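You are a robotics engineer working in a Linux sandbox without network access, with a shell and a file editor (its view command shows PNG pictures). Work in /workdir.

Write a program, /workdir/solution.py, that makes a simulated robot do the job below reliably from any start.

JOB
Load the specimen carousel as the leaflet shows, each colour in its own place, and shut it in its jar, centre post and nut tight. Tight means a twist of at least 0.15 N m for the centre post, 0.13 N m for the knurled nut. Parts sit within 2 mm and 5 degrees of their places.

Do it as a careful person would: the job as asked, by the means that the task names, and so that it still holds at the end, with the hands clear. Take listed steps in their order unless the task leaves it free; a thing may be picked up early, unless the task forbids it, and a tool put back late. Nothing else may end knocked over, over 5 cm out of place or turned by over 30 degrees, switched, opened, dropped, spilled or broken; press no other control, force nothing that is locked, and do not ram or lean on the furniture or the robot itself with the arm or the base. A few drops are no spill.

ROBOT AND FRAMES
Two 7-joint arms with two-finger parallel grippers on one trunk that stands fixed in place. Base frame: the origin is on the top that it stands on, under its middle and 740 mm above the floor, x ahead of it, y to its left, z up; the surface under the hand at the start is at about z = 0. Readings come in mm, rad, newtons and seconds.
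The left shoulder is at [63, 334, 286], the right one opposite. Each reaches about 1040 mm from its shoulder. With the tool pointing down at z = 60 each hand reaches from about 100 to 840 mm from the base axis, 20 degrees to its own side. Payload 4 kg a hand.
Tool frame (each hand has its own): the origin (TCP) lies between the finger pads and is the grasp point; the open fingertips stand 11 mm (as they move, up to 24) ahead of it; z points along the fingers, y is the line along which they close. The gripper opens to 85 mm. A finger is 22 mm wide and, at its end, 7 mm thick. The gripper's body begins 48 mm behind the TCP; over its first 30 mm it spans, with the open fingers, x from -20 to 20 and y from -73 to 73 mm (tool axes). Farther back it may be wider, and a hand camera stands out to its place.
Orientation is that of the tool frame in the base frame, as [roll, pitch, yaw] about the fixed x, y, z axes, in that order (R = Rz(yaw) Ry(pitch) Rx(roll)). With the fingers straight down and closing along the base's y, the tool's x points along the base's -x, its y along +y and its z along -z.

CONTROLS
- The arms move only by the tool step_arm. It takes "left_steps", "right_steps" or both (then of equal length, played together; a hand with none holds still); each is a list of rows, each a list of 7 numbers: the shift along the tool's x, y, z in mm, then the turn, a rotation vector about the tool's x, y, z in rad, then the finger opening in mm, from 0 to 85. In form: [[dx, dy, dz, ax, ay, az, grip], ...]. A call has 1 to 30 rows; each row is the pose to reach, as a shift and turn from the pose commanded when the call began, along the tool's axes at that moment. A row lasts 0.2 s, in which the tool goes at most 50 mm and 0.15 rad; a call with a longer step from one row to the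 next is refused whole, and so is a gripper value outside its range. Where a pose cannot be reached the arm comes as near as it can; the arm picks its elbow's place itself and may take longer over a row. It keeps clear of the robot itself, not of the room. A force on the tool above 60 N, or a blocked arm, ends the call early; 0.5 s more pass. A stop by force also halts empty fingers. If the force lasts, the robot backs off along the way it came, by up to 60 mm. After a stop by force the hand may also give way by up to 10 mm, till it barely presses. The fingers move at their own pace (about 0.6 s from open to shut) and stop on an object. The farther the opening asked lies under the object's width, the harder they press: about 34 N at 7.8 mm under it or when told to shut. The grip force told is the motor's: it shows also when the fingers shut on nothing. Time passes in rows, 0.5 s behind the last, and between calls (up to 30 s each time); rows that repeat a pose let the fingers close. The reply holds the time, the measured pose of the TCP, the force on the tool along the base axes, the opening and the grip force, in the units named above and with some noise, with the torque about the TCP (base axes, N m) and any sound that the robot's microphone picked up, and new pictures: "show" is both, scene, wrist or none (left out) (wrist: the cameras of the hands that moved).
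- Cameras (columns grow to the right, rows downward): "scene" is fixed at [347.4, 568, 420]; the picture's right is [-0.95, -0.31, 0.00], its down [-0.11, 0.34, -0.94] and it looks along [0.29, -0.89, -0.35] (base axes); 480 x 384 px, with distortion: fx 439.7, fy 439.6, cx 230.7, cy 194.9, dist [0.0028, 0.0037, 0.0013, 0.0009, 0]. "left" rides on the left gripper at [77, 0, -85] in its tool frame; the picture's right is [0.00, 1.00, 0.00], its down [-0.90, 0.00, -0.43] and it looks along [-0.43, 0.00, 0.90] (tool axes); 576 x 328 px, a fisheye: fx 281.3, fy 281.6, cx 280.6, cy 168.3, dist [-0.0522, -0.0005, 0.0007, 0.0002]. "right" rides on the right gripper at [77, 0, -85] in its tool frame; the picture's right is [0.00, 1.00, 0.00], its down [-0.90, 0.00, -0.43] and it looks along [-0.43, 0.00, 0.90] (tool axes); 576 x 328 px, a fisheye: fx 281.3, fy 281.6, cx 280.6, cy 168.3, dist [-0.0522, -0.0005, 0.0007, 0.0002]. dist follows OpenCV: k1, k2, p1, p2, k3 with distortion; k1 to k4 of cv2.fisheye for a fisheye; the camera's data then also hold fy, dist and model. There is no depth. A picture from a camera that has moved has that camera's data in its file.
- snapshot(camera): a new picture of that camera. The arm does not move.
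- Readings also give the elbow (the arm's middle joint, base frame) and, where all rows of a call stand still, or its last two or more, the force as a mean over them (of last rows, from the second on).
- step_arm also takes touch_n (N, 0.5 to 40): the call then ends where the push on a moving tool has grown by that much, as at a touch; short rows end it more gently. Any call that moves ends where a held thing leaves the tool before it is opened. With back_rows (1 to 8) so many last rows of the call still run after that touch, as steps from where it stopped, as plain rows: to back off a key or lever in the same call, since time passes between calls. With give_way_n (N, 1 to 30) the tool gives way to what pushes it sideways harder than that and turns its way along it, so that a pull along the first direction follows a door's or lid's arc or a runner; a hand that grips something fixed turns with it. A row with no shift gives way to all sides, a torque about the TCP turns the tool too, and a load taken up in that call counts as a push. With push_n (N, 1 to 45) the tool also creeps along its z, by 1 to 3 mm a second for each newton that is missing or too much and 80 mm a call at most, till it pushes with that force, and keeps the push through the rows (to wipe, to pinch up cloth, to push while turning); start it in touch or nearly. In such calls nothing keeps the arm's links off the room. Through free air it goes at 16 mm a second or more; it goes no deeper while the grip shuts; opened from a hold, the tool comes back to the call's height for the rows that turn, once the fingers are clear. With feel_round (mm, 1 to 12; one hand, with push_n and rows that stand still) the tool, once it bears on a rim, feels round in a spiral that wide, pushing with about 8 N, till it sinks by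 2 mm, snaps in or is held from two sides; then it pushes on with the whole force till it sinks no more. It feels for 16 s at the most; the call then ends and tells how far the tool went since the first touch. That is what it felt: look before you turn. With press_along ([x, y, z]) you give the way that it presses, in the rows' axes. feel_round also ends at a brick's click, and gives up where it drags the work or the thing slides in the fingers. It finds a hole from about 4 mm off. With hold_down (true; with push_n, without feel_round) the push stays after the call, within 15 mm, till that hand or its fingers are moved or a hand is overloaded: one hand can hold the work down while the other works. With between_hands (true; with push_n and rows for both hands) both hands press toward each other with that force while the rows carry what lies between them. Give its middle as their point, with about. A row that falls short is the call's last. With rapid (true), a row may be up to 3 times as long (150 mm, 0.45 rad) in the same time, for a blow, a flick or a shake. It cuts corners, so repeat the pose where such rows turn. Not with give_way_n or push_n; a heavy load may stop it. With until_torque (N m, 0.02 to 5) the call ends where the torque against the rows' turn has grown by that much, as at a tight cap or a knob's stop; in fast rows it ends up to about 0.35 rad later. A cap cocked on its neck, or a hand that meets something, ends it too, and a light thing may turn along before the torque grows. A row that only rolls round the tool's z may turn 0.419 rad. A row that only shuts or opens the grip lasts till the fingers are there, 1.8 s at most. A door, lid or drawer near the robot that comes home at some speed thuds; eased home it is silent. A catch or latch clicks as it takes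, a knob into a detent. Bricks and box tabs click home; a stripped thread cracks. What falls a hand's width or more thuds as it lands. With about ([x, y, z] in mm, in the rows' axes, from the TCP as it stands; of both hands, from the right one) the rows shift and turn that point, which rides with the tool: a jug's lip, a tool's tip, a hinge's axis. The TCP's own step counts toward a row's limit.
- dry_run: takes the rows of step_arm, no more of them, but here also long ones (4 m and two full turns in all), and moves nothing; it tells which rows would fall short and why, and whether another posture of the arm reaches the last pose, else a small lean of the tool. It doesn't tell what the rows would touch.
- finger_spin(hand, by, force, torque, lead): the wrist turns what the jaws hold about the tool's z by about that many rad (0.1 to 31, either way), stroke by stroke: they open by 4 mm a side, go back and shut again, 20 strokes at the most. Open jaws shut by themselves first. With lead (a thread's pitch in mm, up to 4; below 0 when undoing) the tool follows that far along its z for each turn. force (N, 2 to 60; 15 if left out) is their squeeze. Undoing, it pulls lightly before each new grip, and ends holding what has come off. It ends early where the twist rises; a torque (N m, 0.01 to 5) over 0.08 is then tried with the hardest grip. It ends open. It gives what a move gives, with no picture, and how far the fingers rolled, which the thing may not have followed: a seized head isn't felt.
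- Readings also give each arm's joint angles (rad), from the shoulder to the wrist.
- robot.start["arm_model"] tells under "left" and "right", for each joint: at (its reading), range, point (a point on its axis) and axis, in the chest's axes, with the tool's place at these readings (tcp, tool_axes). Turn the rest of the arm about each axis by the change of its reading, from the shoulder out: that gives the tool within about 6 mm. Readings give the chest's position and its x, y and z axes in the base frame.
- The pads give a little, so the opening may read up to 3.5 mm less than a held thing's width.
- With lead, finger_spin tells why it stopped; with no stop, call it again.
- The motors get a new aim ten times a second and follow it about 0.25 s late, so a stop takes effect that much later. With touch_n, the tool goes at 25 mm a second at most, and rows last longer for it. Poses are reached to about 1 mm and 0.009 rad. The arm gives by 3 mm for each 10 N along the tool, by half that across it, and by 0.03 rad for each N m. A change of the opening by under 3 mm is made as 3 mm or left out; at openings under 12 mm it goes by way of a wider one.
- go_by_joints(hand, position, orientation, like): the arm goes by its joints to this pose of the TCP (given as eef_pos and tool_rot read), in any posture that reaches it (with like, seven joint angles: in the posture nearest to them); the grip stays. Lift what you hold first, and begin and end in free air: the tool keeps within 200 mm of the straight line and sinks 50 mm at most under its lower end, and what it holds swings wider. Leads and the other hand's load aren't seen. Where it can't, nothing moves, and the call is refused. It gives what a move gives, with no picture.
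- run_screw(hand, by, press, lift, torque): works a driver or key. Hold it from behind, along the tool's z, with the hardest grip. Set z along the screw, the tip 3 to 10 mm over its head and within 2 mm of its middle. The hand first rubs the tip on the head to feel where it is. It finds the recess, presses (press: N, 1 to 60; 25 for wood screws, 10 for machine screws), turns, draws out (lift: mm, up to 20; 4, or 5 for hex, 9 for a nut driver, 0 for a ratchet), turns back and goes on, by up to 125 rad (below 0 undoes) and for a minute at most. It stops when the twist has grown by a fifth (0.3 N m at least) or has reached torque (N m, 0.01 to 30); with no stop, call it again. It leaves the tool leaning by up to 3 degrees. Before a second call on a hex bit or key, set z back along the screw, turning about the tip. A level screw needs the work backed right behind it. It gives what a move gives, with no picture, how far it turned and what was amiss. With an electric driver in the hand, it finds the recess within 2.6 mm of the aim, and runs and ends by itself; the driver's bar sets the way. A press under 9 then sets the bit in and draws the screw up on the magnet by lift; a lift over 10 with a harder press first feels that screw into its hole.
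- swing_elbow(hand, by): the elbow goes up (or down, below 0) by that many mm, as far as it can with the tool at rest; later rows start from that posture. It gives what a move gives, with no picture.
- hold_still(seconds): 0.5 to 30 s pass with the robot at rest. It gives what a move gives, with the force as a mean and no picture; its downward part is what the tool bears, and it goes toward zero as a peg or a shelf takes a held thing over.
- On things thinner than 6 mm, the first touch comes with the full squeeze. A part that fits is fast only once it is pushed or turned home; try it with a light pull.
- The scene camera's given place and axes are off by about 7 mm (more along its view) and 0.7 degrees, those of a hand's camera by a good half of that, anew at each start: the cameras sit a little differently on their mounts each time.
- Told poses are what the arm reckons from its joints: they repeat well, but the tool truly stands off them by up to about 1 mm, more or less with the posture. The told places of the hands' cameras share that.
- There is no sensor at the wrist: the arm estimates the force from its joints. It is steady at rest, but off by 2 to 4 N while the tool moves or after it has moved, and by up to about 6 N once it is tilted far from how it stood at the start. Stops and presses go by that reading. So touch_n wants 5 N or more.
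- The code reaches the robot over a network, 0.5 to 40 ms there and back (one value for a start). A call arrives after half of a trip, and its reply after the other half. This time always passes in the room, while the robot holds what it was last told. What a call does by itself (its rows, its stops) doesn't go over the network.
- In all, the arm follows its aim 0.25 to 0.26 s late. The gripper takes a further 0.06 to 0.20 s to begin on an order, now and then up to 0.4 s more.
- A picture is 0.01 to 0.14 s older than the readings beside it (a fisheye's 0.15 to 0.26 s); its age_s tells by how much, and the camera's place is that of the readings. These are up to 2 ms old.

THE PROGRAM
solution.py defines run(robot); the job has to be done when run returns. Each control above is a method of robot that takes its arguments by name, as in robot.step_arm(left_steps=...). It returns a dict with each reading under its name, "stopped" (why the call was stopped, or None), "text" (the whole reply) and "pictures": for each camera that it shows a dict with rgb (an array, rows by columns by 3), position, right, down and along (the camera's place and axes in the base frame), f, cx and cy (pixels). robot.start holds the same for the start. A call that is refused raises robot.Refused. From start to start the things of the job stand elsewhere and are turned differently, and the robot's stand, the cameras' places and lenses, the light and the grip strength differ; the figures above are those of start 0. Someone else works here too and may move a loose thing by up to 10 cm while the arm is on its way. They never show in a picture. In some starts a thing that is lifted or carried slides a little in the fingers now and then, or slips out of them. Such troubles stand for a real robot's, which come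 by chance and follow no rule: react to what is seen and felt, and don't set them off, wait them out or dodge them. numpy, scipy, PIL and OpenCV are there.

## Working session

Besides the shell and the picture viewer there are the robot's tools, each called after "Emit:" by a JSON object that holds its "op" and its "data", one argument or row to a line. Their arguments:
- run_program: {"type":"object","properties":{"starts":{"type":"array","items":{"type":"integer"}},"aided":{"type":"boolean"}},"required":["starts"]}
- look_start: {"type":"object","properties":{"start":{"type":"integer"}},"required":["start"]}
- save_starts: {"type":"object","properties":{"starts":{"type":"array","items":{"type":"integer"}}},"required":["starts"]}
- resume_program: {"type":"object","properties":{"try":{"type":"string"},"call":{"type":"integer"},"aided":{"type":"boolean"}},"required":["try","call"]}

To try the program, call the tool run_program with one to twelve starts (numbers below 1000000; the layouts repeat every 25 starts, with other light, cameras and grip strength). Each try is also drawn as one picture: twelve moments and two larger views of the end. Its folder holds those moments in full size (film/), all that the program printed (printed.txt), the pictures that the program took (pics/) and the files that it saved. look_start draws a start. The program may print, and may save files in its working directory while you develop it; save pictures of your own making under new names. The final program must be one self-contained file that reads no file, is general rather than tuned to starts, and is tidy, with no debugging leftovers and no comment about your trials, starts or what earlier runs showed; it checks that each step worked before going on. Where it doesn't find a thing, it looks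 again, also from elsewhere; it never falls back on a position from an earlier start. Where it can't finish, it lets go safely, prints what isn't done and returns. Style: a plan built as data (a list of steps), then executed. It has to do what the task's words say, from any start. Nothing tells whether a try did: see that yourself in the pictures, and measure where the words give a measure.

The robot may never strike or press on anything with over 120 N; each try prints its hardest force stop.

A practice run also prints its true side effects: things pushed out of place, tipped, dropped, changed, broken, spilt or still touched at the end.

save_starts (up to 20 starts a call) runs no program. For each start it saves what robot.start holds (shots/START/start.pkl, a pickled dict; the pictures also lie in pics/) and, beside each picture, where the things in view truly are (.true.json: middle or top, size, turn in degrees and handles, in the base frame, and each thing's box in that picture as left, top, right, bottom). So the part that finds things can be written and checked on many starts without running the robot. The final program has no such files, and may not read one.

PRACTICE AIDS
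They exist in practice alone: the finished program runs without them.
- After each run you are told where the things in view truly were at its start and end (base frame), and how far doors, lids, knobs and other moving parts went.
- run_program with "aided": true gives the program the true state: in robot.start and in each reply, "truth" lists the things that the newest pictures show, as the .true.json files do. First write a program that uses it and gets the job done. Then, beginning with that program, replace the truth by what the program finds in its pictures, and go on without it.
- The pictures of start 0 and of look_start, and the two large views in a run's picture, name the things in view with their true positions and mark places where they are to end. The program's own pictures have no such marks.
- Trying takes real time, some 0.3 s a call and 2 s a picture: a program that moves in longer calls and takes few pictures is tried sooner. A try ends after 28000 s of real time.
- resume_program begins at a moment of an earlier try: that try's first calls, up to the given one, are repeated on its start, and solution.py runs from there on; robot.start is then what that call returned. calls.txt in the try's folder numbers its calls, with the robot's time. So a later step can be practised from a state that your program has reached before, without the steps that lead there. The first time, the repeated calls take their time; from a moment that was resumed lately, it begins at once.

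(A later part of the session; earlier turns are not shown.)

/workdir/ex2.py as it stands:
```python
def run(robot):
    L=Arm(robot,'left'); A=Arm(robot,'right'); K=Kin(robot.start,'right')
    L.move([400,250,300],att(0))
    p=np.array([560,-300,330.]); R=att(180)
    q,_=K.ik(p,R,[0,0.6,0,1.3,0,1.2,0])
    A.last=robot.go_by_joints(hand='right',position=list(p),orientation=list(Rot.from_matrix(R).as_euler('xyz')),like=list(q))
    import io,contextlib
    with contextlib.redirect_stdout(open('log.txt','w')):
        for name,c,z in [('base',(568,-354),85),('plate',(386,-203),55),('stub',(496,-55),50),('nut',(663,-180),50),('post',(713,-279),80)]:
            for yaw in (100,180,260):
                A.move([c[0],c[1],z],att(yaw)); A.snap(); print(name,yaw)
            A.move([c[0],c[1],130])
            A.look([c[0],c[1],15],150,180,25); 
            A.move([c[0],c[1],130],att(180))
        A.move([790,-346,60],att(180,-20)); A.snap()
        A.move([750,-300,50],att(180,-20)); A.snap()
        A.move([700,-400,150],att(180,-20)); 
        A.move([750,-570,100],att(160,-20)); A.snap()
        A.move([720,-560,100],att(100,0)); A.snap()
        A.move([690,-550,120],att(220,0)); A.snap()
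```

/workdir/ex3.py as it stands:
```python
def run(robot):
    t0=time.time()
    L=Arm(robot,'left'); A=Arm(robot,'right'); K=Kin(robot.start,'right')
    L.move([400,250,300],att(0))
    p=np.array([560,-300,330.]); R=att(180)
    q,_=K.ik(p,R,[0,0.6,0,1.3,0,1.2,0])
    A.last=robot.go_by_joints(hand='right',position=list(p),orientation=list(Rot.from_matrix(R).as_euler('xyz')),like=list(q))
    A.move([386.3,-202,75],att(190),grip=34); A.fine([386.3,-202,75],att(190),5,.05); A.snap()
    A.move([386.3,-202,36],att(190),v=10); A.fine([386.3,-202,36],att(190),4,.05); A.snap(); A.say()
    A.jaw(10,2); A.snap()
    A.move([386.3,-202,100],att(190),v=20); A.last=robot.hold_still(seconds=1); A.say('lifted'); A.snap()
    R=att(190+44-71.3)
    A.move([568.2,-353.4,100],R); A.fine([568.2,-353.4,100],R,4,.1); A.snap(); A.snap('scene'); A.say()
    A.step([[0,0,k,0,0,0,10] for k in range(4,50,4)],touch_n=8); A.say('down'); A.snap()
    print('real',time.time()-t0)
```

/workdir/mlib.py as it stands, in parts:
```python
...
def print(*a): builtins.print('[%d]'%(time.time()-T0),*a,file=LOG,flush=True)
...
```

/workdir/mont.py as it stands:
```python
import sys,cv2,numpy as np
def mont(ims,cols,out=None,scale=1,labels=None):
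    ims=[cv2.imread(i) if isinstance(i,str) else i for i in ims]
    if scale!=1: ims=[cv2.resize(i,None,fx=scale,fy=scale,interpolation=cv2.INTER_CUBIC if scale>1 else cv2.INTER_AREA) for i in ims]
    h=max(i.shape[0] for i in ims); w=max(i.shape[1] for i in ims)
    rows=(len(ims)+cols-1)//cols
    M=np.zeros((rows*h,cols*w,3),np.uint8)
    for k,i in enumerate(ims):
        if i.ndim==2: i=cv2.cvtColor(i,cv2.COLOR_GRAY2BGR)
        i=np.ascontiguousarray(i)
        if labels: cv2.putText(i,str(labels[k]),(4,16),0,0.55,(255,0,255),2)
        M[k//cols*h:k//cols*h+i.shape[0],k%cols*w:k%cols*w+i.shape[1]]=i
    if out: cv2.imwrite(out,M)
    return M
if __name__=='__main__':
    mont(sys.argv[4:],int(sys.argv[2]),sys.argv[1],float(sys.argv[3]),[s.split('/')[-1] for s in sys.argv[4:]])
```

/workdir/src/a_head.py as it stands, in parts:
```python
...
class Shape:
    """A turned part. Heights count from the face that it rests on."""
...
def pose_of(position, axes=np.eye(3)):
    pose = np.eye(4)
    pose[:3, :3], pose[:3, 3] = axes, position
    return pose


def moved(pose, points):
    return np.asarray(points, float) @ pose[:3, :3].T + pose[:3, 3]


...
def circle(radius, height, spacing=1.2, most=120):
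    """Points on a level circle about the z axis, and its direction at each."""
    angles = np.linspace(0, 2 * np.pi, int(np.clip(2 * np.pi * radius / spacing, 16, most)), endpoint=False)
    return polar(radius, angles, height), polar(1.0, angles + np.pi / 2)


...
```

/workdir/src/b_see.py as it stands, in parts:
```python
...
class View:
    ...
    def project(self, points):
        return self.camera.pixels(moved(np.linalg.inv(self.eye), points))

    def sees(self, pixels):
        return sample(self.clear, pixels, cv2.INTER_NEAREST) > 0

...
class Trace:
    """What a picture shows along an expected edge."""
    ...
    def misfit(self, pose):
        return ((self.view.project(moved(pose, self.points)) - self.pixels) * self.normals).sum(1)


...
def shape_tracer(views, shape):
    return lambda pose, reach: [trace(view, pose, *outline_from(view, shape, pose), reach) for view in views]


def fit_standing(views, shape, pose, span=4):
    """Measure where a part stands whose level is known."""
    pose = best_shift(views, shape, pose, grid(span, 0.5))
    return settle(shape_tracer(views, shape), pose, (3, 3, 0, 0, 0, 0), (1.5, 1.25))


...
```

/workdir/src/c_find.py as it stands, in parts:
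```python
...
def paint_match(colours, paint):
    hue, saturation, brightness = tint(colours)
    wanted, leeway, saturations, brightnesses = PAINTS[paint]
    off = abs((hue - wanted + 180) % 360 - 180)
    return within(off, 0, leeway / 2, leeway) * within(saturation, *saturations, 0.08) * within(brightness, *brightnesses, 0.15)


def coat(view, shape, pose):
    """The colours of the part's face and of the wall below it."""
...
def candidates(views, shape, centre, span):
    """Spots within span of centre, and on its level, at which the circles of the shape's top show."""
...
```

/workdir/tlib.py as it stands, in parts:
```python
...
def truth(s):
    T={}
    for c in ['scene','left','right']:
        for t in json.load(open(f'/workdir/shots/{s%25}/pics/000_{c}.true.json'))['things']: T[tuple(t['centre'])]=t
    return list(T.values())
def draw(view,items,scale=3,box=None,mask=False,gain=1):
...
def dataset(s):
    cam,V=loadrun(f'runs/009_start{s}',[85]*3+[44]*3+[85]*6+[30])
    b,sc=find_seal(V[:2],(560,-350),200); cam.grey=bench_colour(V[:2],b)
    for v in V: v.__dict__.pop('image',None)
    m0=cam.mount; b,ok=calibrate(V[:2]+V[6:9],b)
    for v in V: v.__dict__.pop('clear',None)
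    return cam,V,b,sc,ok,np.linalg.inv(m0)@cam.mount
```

View /workdir/start0/pics/000_scene.png

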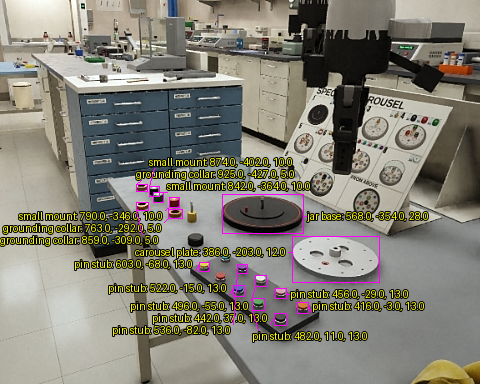

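View /workdir/v/m1.png

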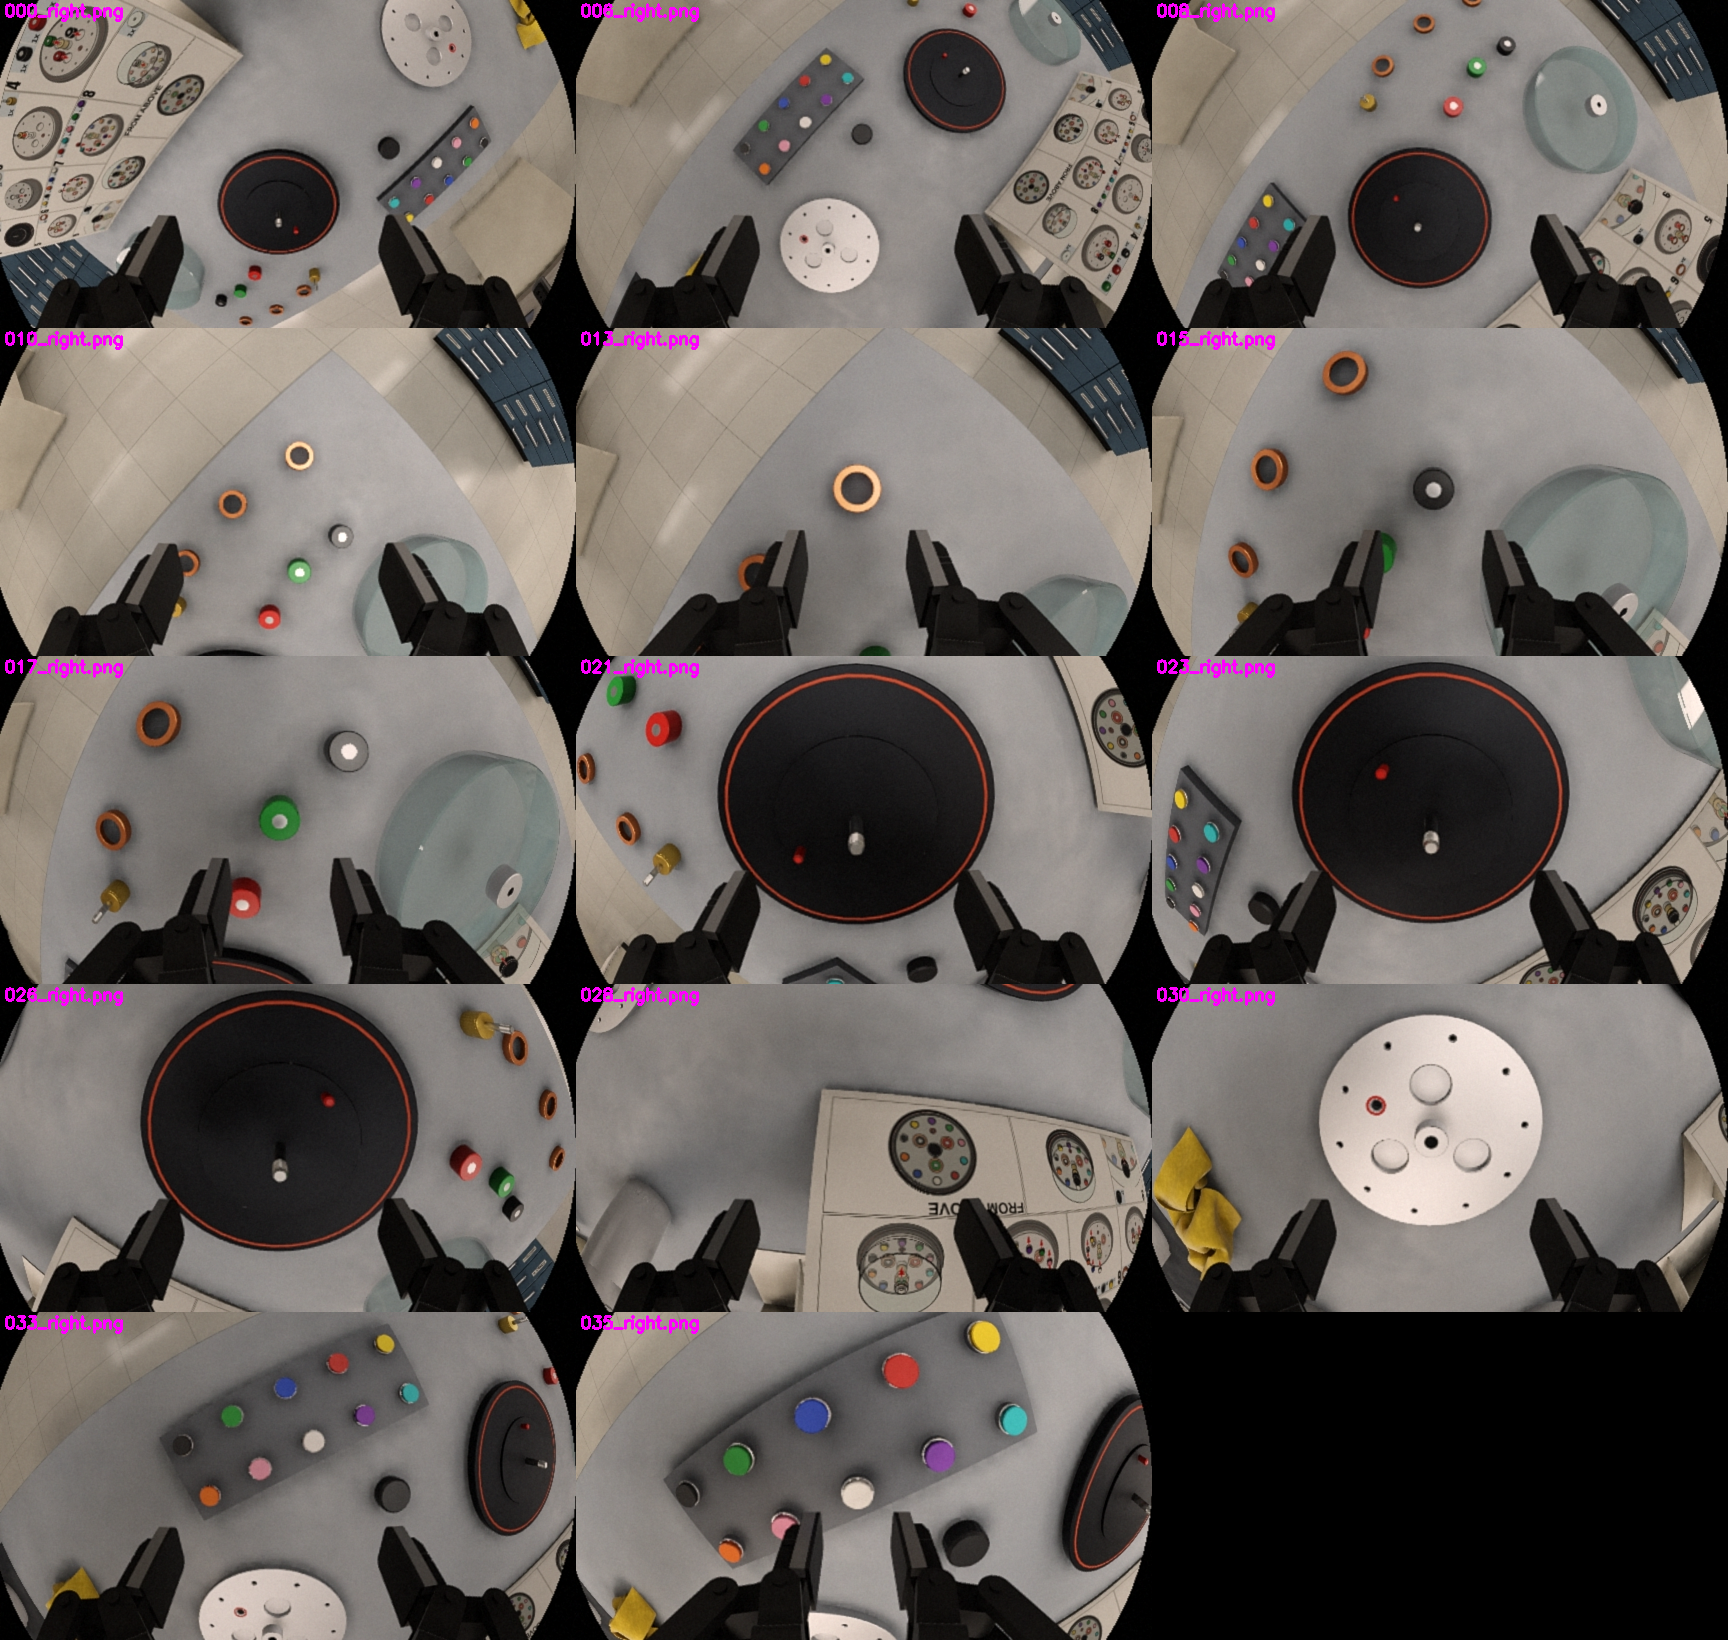

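```bash
cd /workdir; cat > t3.py <<'EOF'
from tlib import *
D={s:dataset(s) for s in range(101,113)}
ims=[]
for s in (101,103,106,110):
    cam,V,b,sc,ok,d=D[s]
    for kind,lvl,paint in (('post',0,'brass'),('nut',0,'black'),('lid',0,'white'),('stub',12,'yellow')):
        sh=SHAPES[kind]; C=candidates(V[:3],sh,np.array([640,-300,lvl]),450); out=[]
        for c in C:
            col=np.concatenate([coat(v,sh,pose_of(c)) for v in V[:3]])
            if len(col)>20 and paint_match(col,paint)>.5:
                P,q=fit_standing(V[:3],sh,pose_of(c),2); out.append((q,P))
        q,P=max(out,key=lambda o:o[0])
        # nearest view that sees it
        vs=sorted([v for v in V if v.sees(v.project(moved(P,circle(12,sh.top)[0]))).all()],key=lambda v:np.linalg.norm(v.eye[:3,3]-P[:3,3]))
        P,q=fit_standing(vs[:4],sh,P,3); print(s,kind,len(out),P[:3,3],q)
        for v in vs[:2]:
            ims.append(draw(v,[(sh,P)],2,(None,None,108)) if kind=='lid' else draw(v,[(sh,P)],6,(None,None,36)))
cv2.imwrite('v/m1.png',np.vstack([np.hstack(ims[i:i+4]) for i in range(0,16,4)]))
EOF
time python3 t3.py
```

```text
101 post 4 [ 689.43 -298.53    0.  ] 0.8191681735985533
101 nut 27 [ 745.47 -245.69    0.  ] 0.6138107416879796
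101 lid 97 [ 697.39 -529.2     0.  ] 0.663109756097561
101 stub 3 [592.72 -55.99  12.  ] 0.6411764705882353
103 post 2 [ 694.1  -267.29    0.  ] 0.8363309352517986
103 nut 27 [ 636.08 -142.53    0.  ] 0.7388535031847133
103 lid 103 [ 741.45 -534.57    0.  ] 0.5597633136094674
103 stub 2 [ 578.32 -100.59   12.  ] 0.7924901185770751
106 post 2 [ 723.37 -343.63    0.  ] 0.7504424778761062
106 nut 28 [ 666.22 -234.42    0.  ] 0.8085106382978723
106 lid 71 [ 730.46 -573.4     0.  ] 0.6411483253588517
106 stub 2 [573.9  -71.37  12.  ] 0.7333333333333333
110 post 2 [ 745.74 -277.09    0.  ] 0.8732394366197183
110 nut 34 [ 512.43 -579.98    0.  ] 0.5735294117647058
110 lid 66 [ 741.89 -575.35    0.  ] 0.6267123287671232
110 stub 2 [ 612.98 -123.6    12.  ] 0.7664670658682635
real	0m39.127s
user	0m35.565s
sys	0m2.876s
```

View /workdir/v/m1.png

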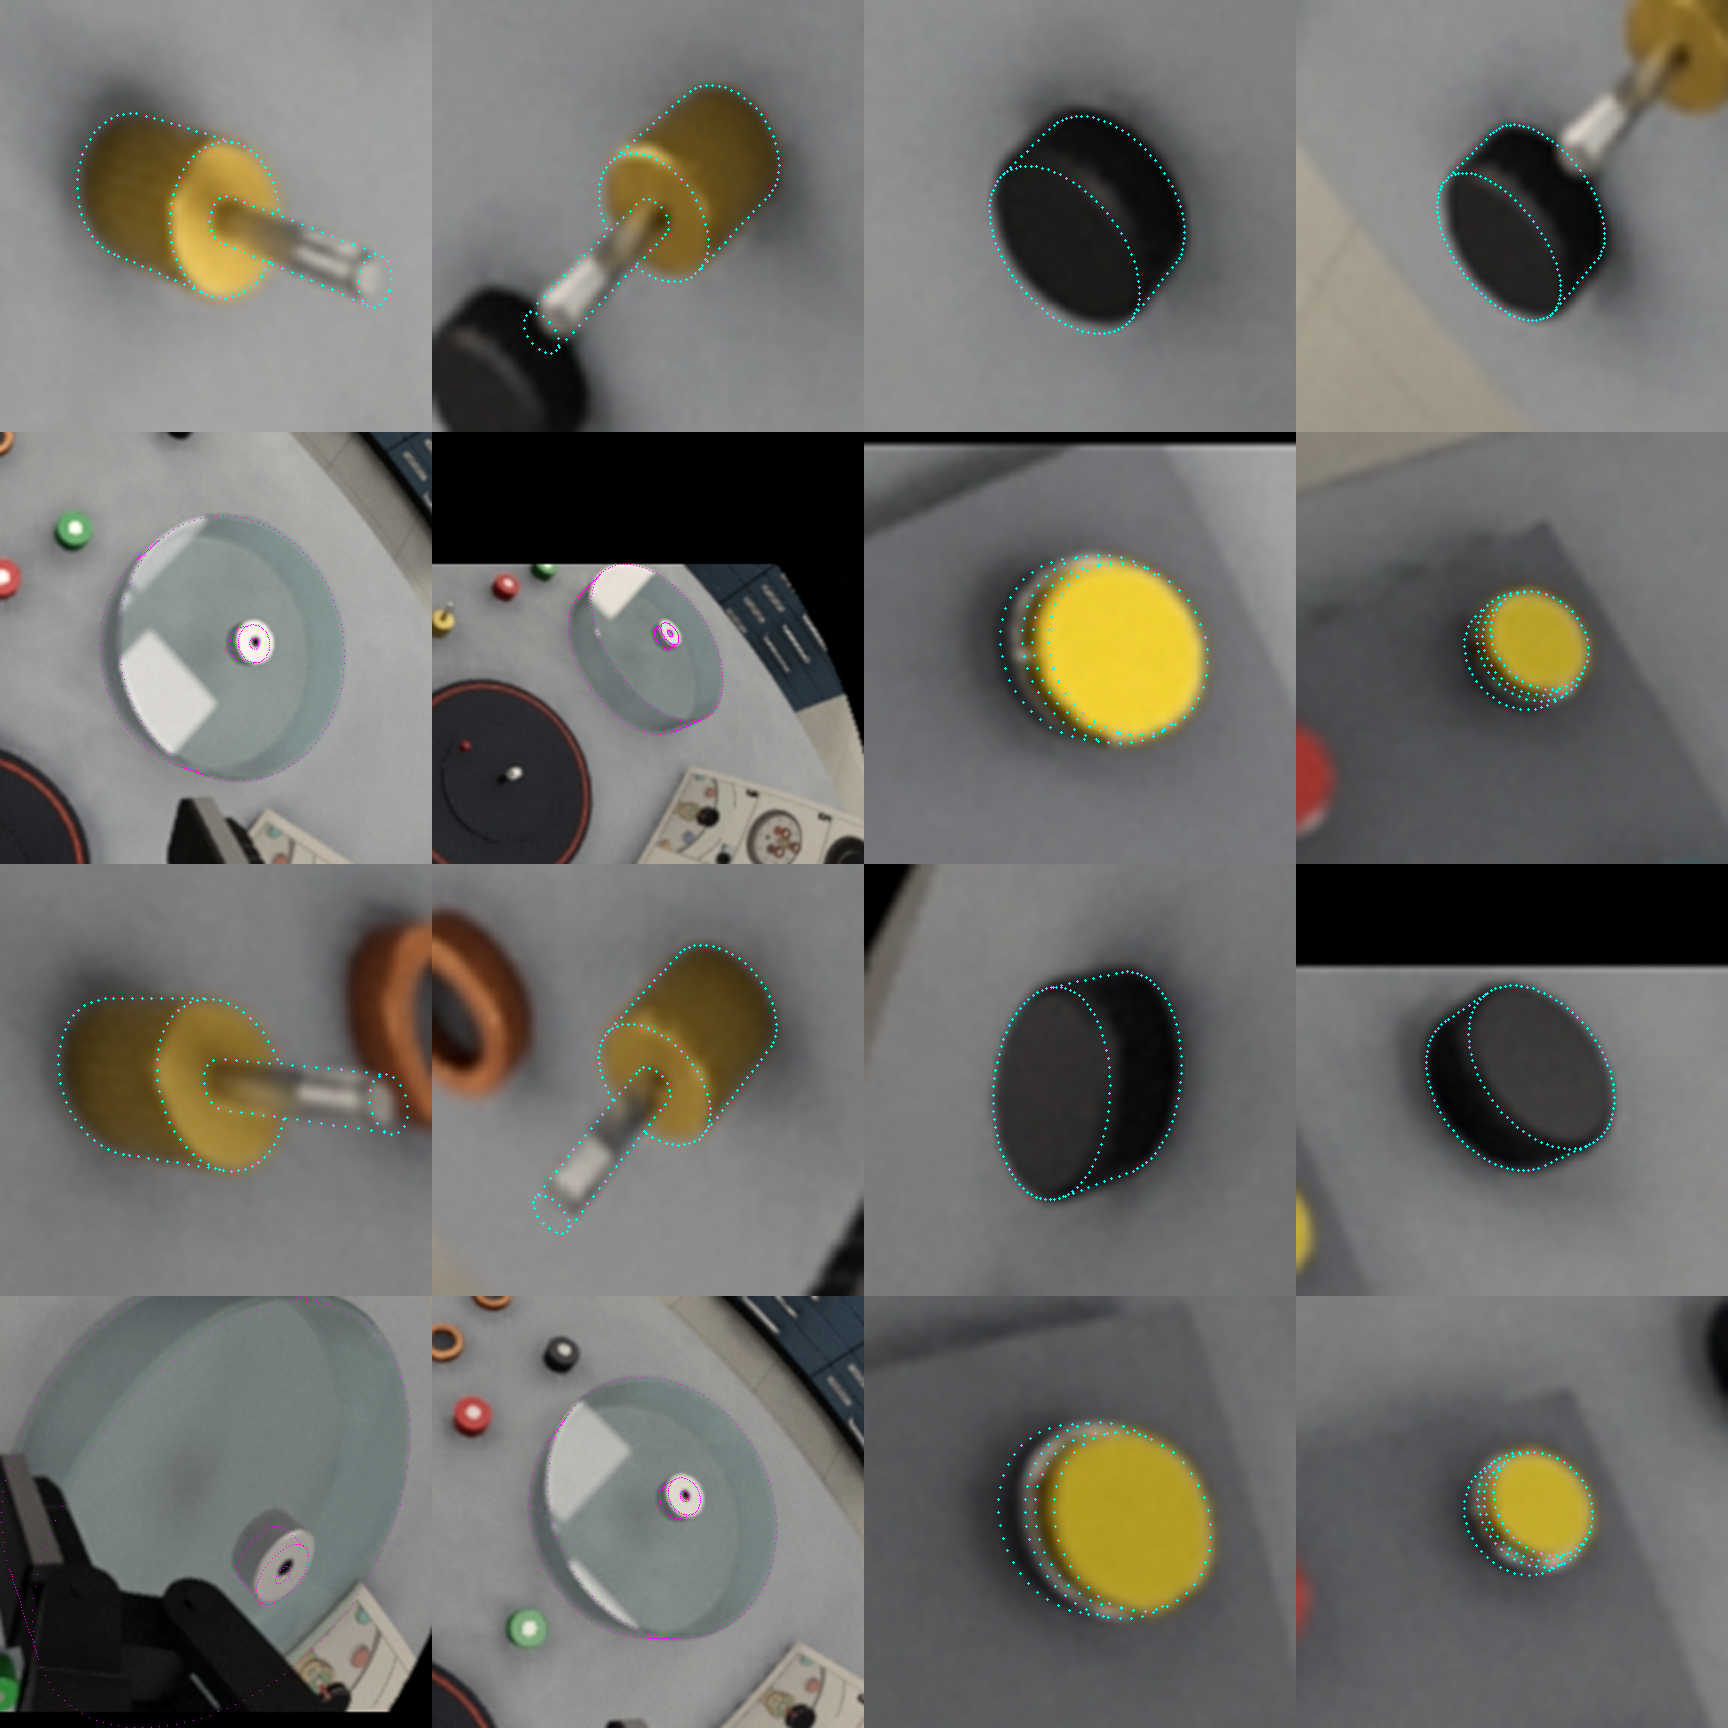

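```bash
cd /workdir; cat > t4.py <<'EOF'
from tlib import *
D={s:dataset(s) for s in range(101,113)}
M={'post':(lambda p:Shape(((p[0],0,p[1]),(p[2],p[1],p[3])),(),(4,p[0],p[1])),[10,22,3,50],0,'brass'),
 'nut':(lambda p:Shape(((p[0],0,p[1]),),(),(0,p[0],p[1])),[15,16],0,'black'),
 'lid':(lambda p:Shape(((p[0],0,p[1]),(p[2],p[1],p[3])),((p[4],p[3]),),(4.5,p[2],p[3])),[88,55,15,68,3.5],0,'white'),
 'stub':(lambda p:Shape(((p[0],p[1],p[2]),(p[3],p[2],p[4])),(),(0,p[3],p[4])),[9,1,6,8,10],12,'yellow'),
 'mount':(lambda p:Shape(((p[0],0,p[1]),),((p[2],p[3]),),(5.5,p[0],p[1])),[12.5,19,4.6,19],0,'red'),
 'collar':(lambda p:Shape(((p[0],0,p[1]),),((p[2],p[1]),),(p[2],p[0],p[1])),[15,10,10.5],0,'copper')}
for kind,(mk,p,lvl,paint) in M.items():
    p=np.array(p,float); sh=mk(p); obs=[]
    for s,(cam,V,b,sc,ok,d) in D.items():
        C=candidates(V[:3],sh,np.array([700,-300,lvl]),330); out=[]
        for c in C[:40]:
            col=np.concatenate([coat(v,sh,pose_of(c)) for v in V[:3]])
            if len(col)>20 and paint_match(col,paint)>.5:
                P,q=fit_standing(V[:3],sh,pose_of(c),2); out.append((q,P))
        if not out: continue
        q,P=max(out,key=lambda o:o[0])
        if q<.65: continue
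        vs=sorted([v for v in V if v.sees(v.project(moved(P,circle(12,sh.top)[0]))).all()],key=lambda v:np.linalg.norm(v.eye[:3,3]-P[:3,3]))[:5]
        obs.append([vs,fit_standing(vs,sh,P,3)[0]])
    for it in range(5):
        sh=mk(p); A=[];E=[];Q=[]
        for k,o in enumerate(obs):
            o[1],q=fit_standing(o[0],sh,o[1],1); Q.append(q)
            for t in shape_tracer(o[0],sh)(o[1],2.5 if it<2 else 1.5):
                if not len(t.points): continue
                e=t.misfit(o[1]); J=np.zeros((len(e),len(p)+2*len(obs))); r=np.hypot(*t.points[:,:2].T); z=t.points[:,2]
                for i in range(len(p)):
                    p2=p.copy(); p2[i]+=.1; s2=mk(p2); pts=t.points.copy()
                    rings=lambda s:[(d[0],h,d) for d in s.drums for h in d[1:]]+[(m[0],m[1],None) for m in s.marks]
                    for (r0,z0,dr),(r1,z1,_) in zip(rings(sh),rings(s2)):
                        m=np.abs(r-r0)<1e-6; pts[m,:2]=t.points[m,:2]*r1/r0; pts[m&(np.abs(z-z0)<1e-6),2]=z1
                    J[:,i]=(Trace(t.view,pts,t.pixels,t.normals,0).misfit(o[1])-e)/.1
                for i in range(2): J[:,len(p)+2*k+i]=(t.misfit(pose_of(o[1][:3,3]+.1*np.eye(3)[i]))-e)/.1
                w=1/np.sqrt(1+(e/.6)**2); A.append(J*w[:,None]); E.append(e*w)
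        p-=np.linalg.lstsq(np.vstack(A),np.concatenate(E),rcond=None)[0][:len(p)]
    print(kind,len(obs),p,np.array(Q))
EOF
time python3 t4.py
```

```text
post 12 [ 9.9  21.6   2.59 49.43] [0.87 0.91 0.9  0.95 0.89 0.77 0.94 0.91 0.94 0.91 0.79 0.88]
nut 12 [15.58 14.98] [0.66 0.64 0.86 0.85 0.84 0.82 0.82 0.87 0.76 0.59 0.58 0.63]
lid 12 [89.55 51.82 14.1  66.21  3.  ] [0.9  0.95 0.88 0.84 0.73 0.9  0.94 0.86 0.84 0.88 0.91 0.82]
stub 12 [8.8  3.91 5.49 8.25 9.34] [0.7  0.82 0.82 0.68 0.83 0.87 0.82 0.86 0.71 0.85 0.84 0.78]
mount 12 [12.2  18.01  4.63 19.02] [0.75 0.83 0.93 0.82 0.89 0.76 0.87 0.98 0.86 0.87 0.86 0.94]
collar 12 [15.12  8.94 10.28] [0.66 0.96 0.91 0.74 0.7  0.91 0.79 0.98 0.9  0.88 0.84 0.9 ]
real	1m24.547s
user	1m21.086s
sys	0m5.645s
```

```bash
cd /workdir; python3 mont.py v/m1.png 5 0.65 $(ls runs/006_start0/pics/*_right.png | tail -25); python3 -c "
from tlib import *
for t in truth(0): print(t['name'],t['centre'],t['size'])
" | sort | awk '!s[$1$2]++'; grep -n "snap\|look" ex3.py ex2.py | head -30
```

```text
carousel plate [386.0, -203.0, 12.0] [160.0, 160.0, 24.0]
grounding collar [763.0, -292.0, 5.0] [30.0, 30.0, 10.0]
jar base [568.0, -354.0, 28.0] [190.0, 190.0, 55.0]
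pin stub [416.0, -3.0, 13.0] [18.0, 18.0, 18.0]
small mount [790.0, -346.0, 10.0] [25.0, 25.0, 19.0]
ex3.py:8:    A.move([386.3,-202,75],att(190),grip=34); A.fine([386.3,-202,75],att(190),5,.05); A.snap()
ex3.py:9:    A.move([386.3,-202,36],att(190),v=10); A.fine([386.3,-202,36],att(190),4,.05); A.snap(); A.say()
ex3.py:10:    A.jaw(10,2); A.snap()
ex3.py:11:    A.move([386.3,-202,100],att(190),v=20); A.last=robot.hold_still(seconds=1); A.say('lifted'); A.snap()
ex3.py:13:    A.move([568.2,-353.4,100],R); A.fine([568.2,-353.4,100],R,4,.1); A.snap(); A.snap('scene'); A.say()
ex3.py:14:    A.step([[0,0,k,0,0,0,10] for k in range(4,50,4)],touch_n=8); A.say('down'); A.snap()
ex2.py:11:                A.move([c[0],c[1],z],att(yaw)); A.snap(); print(name,yaw)
ex2.py:13:            A.look([c[0],c[1],15],150,180,25); 
ex2.py:15:        A.move([790,-346,60],att(180,-20)); A.snap()
ex2.py:16:        A.move([750,-300,50],att(180,-20)); A.snap()
ex2.py:18:        A.move([750,-570,100],att(160,-20)); A.snap()
ex2.py:19:        A.move([720,-560,100],att(100,0)); A.snap()
ex2.py:20:        A.move([690,-550,120],att(220,0)); A.snap()
```

View /workdir/v/m1.png

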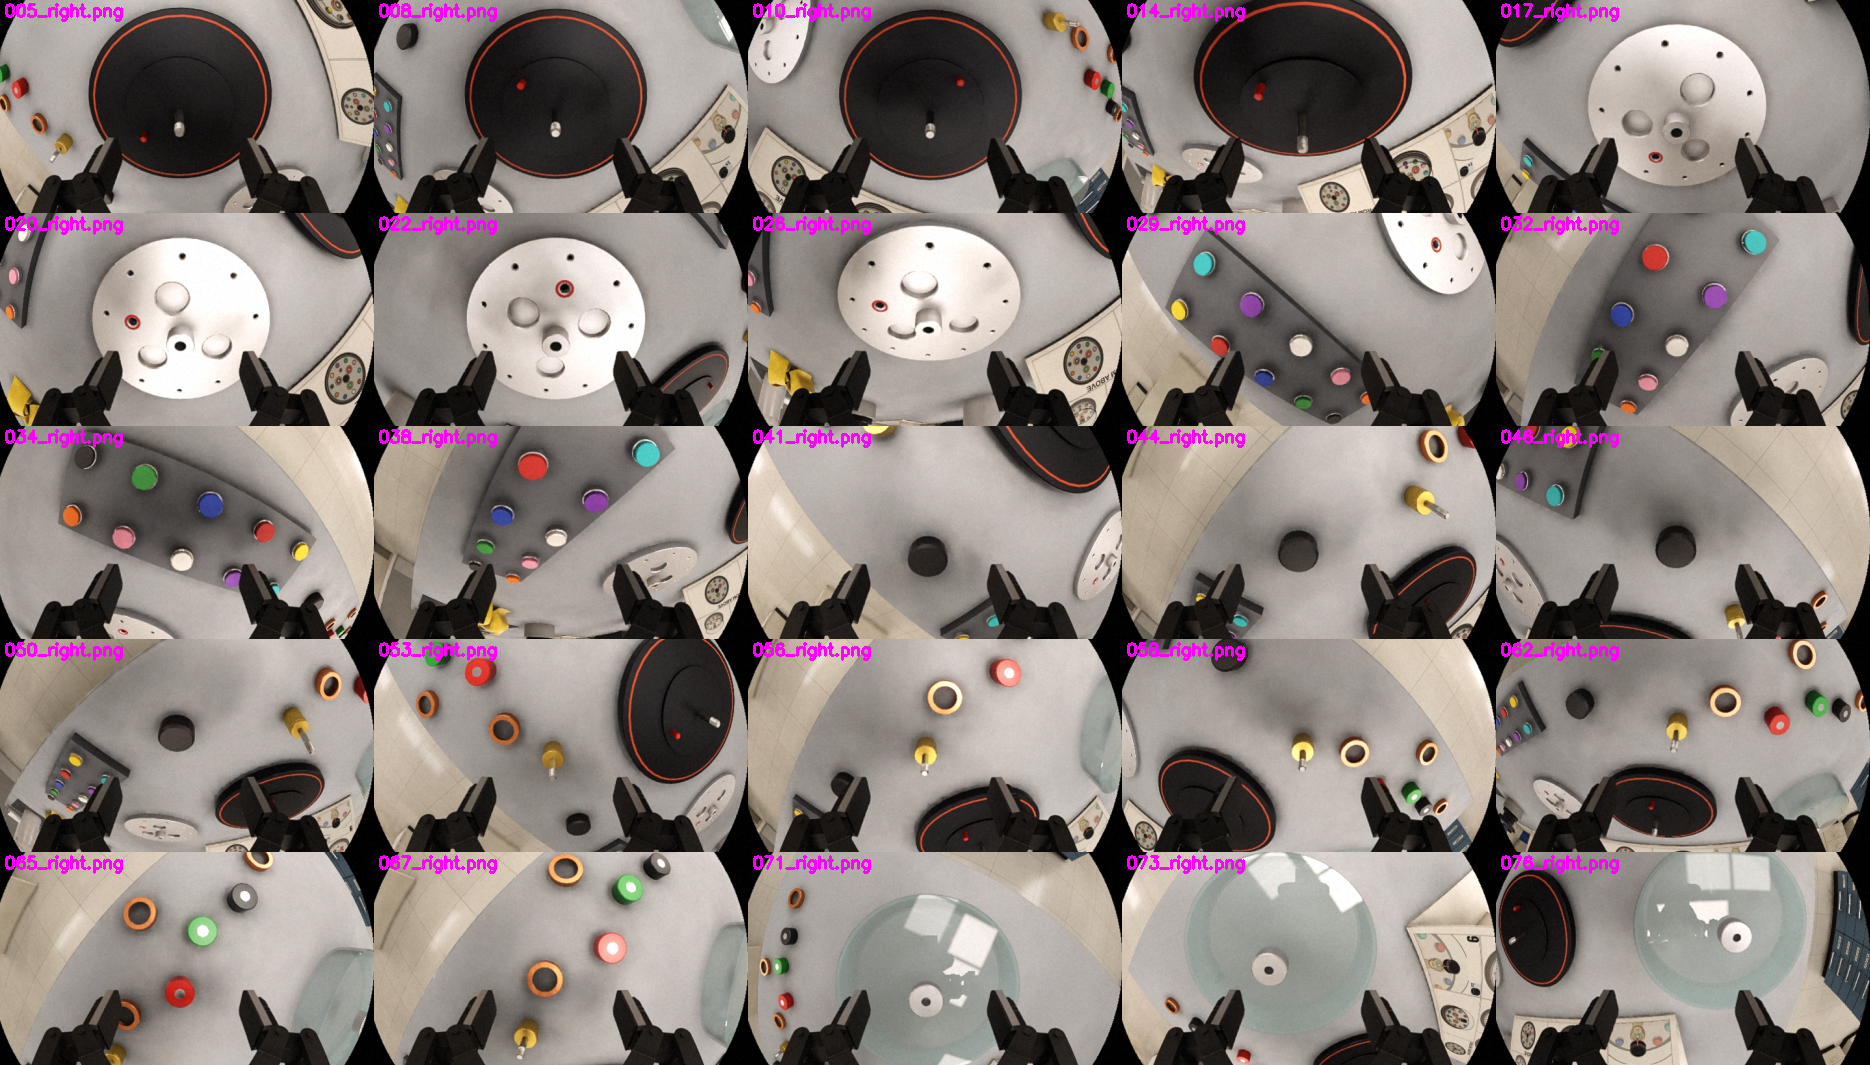

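```bash
cd /workdir; python3 - <<'EOF'
import cv2,numpy as np
def c(f,x,y,w=60,h=40,s=7):
    im=cv2.imread(f'runs/006_start0/pics/{f}_right.png')[max(y-h,0):y+h,max(x-w,0):x+w]; im=cv2.resize(im,(2*w*s,2*h*s),interpolation=cv2.INTER_CUBIC)
    return (255*(im/255.)**.7).astype(np.uint8)
cv2.imwrite('v/m1.png',np.vstack([np.hstack([c('038',225,160),c('038',215,215)]),np.hstack([c('034',470,180),c('065',240,100)])]))
EOF
```

```text
(no output)
```

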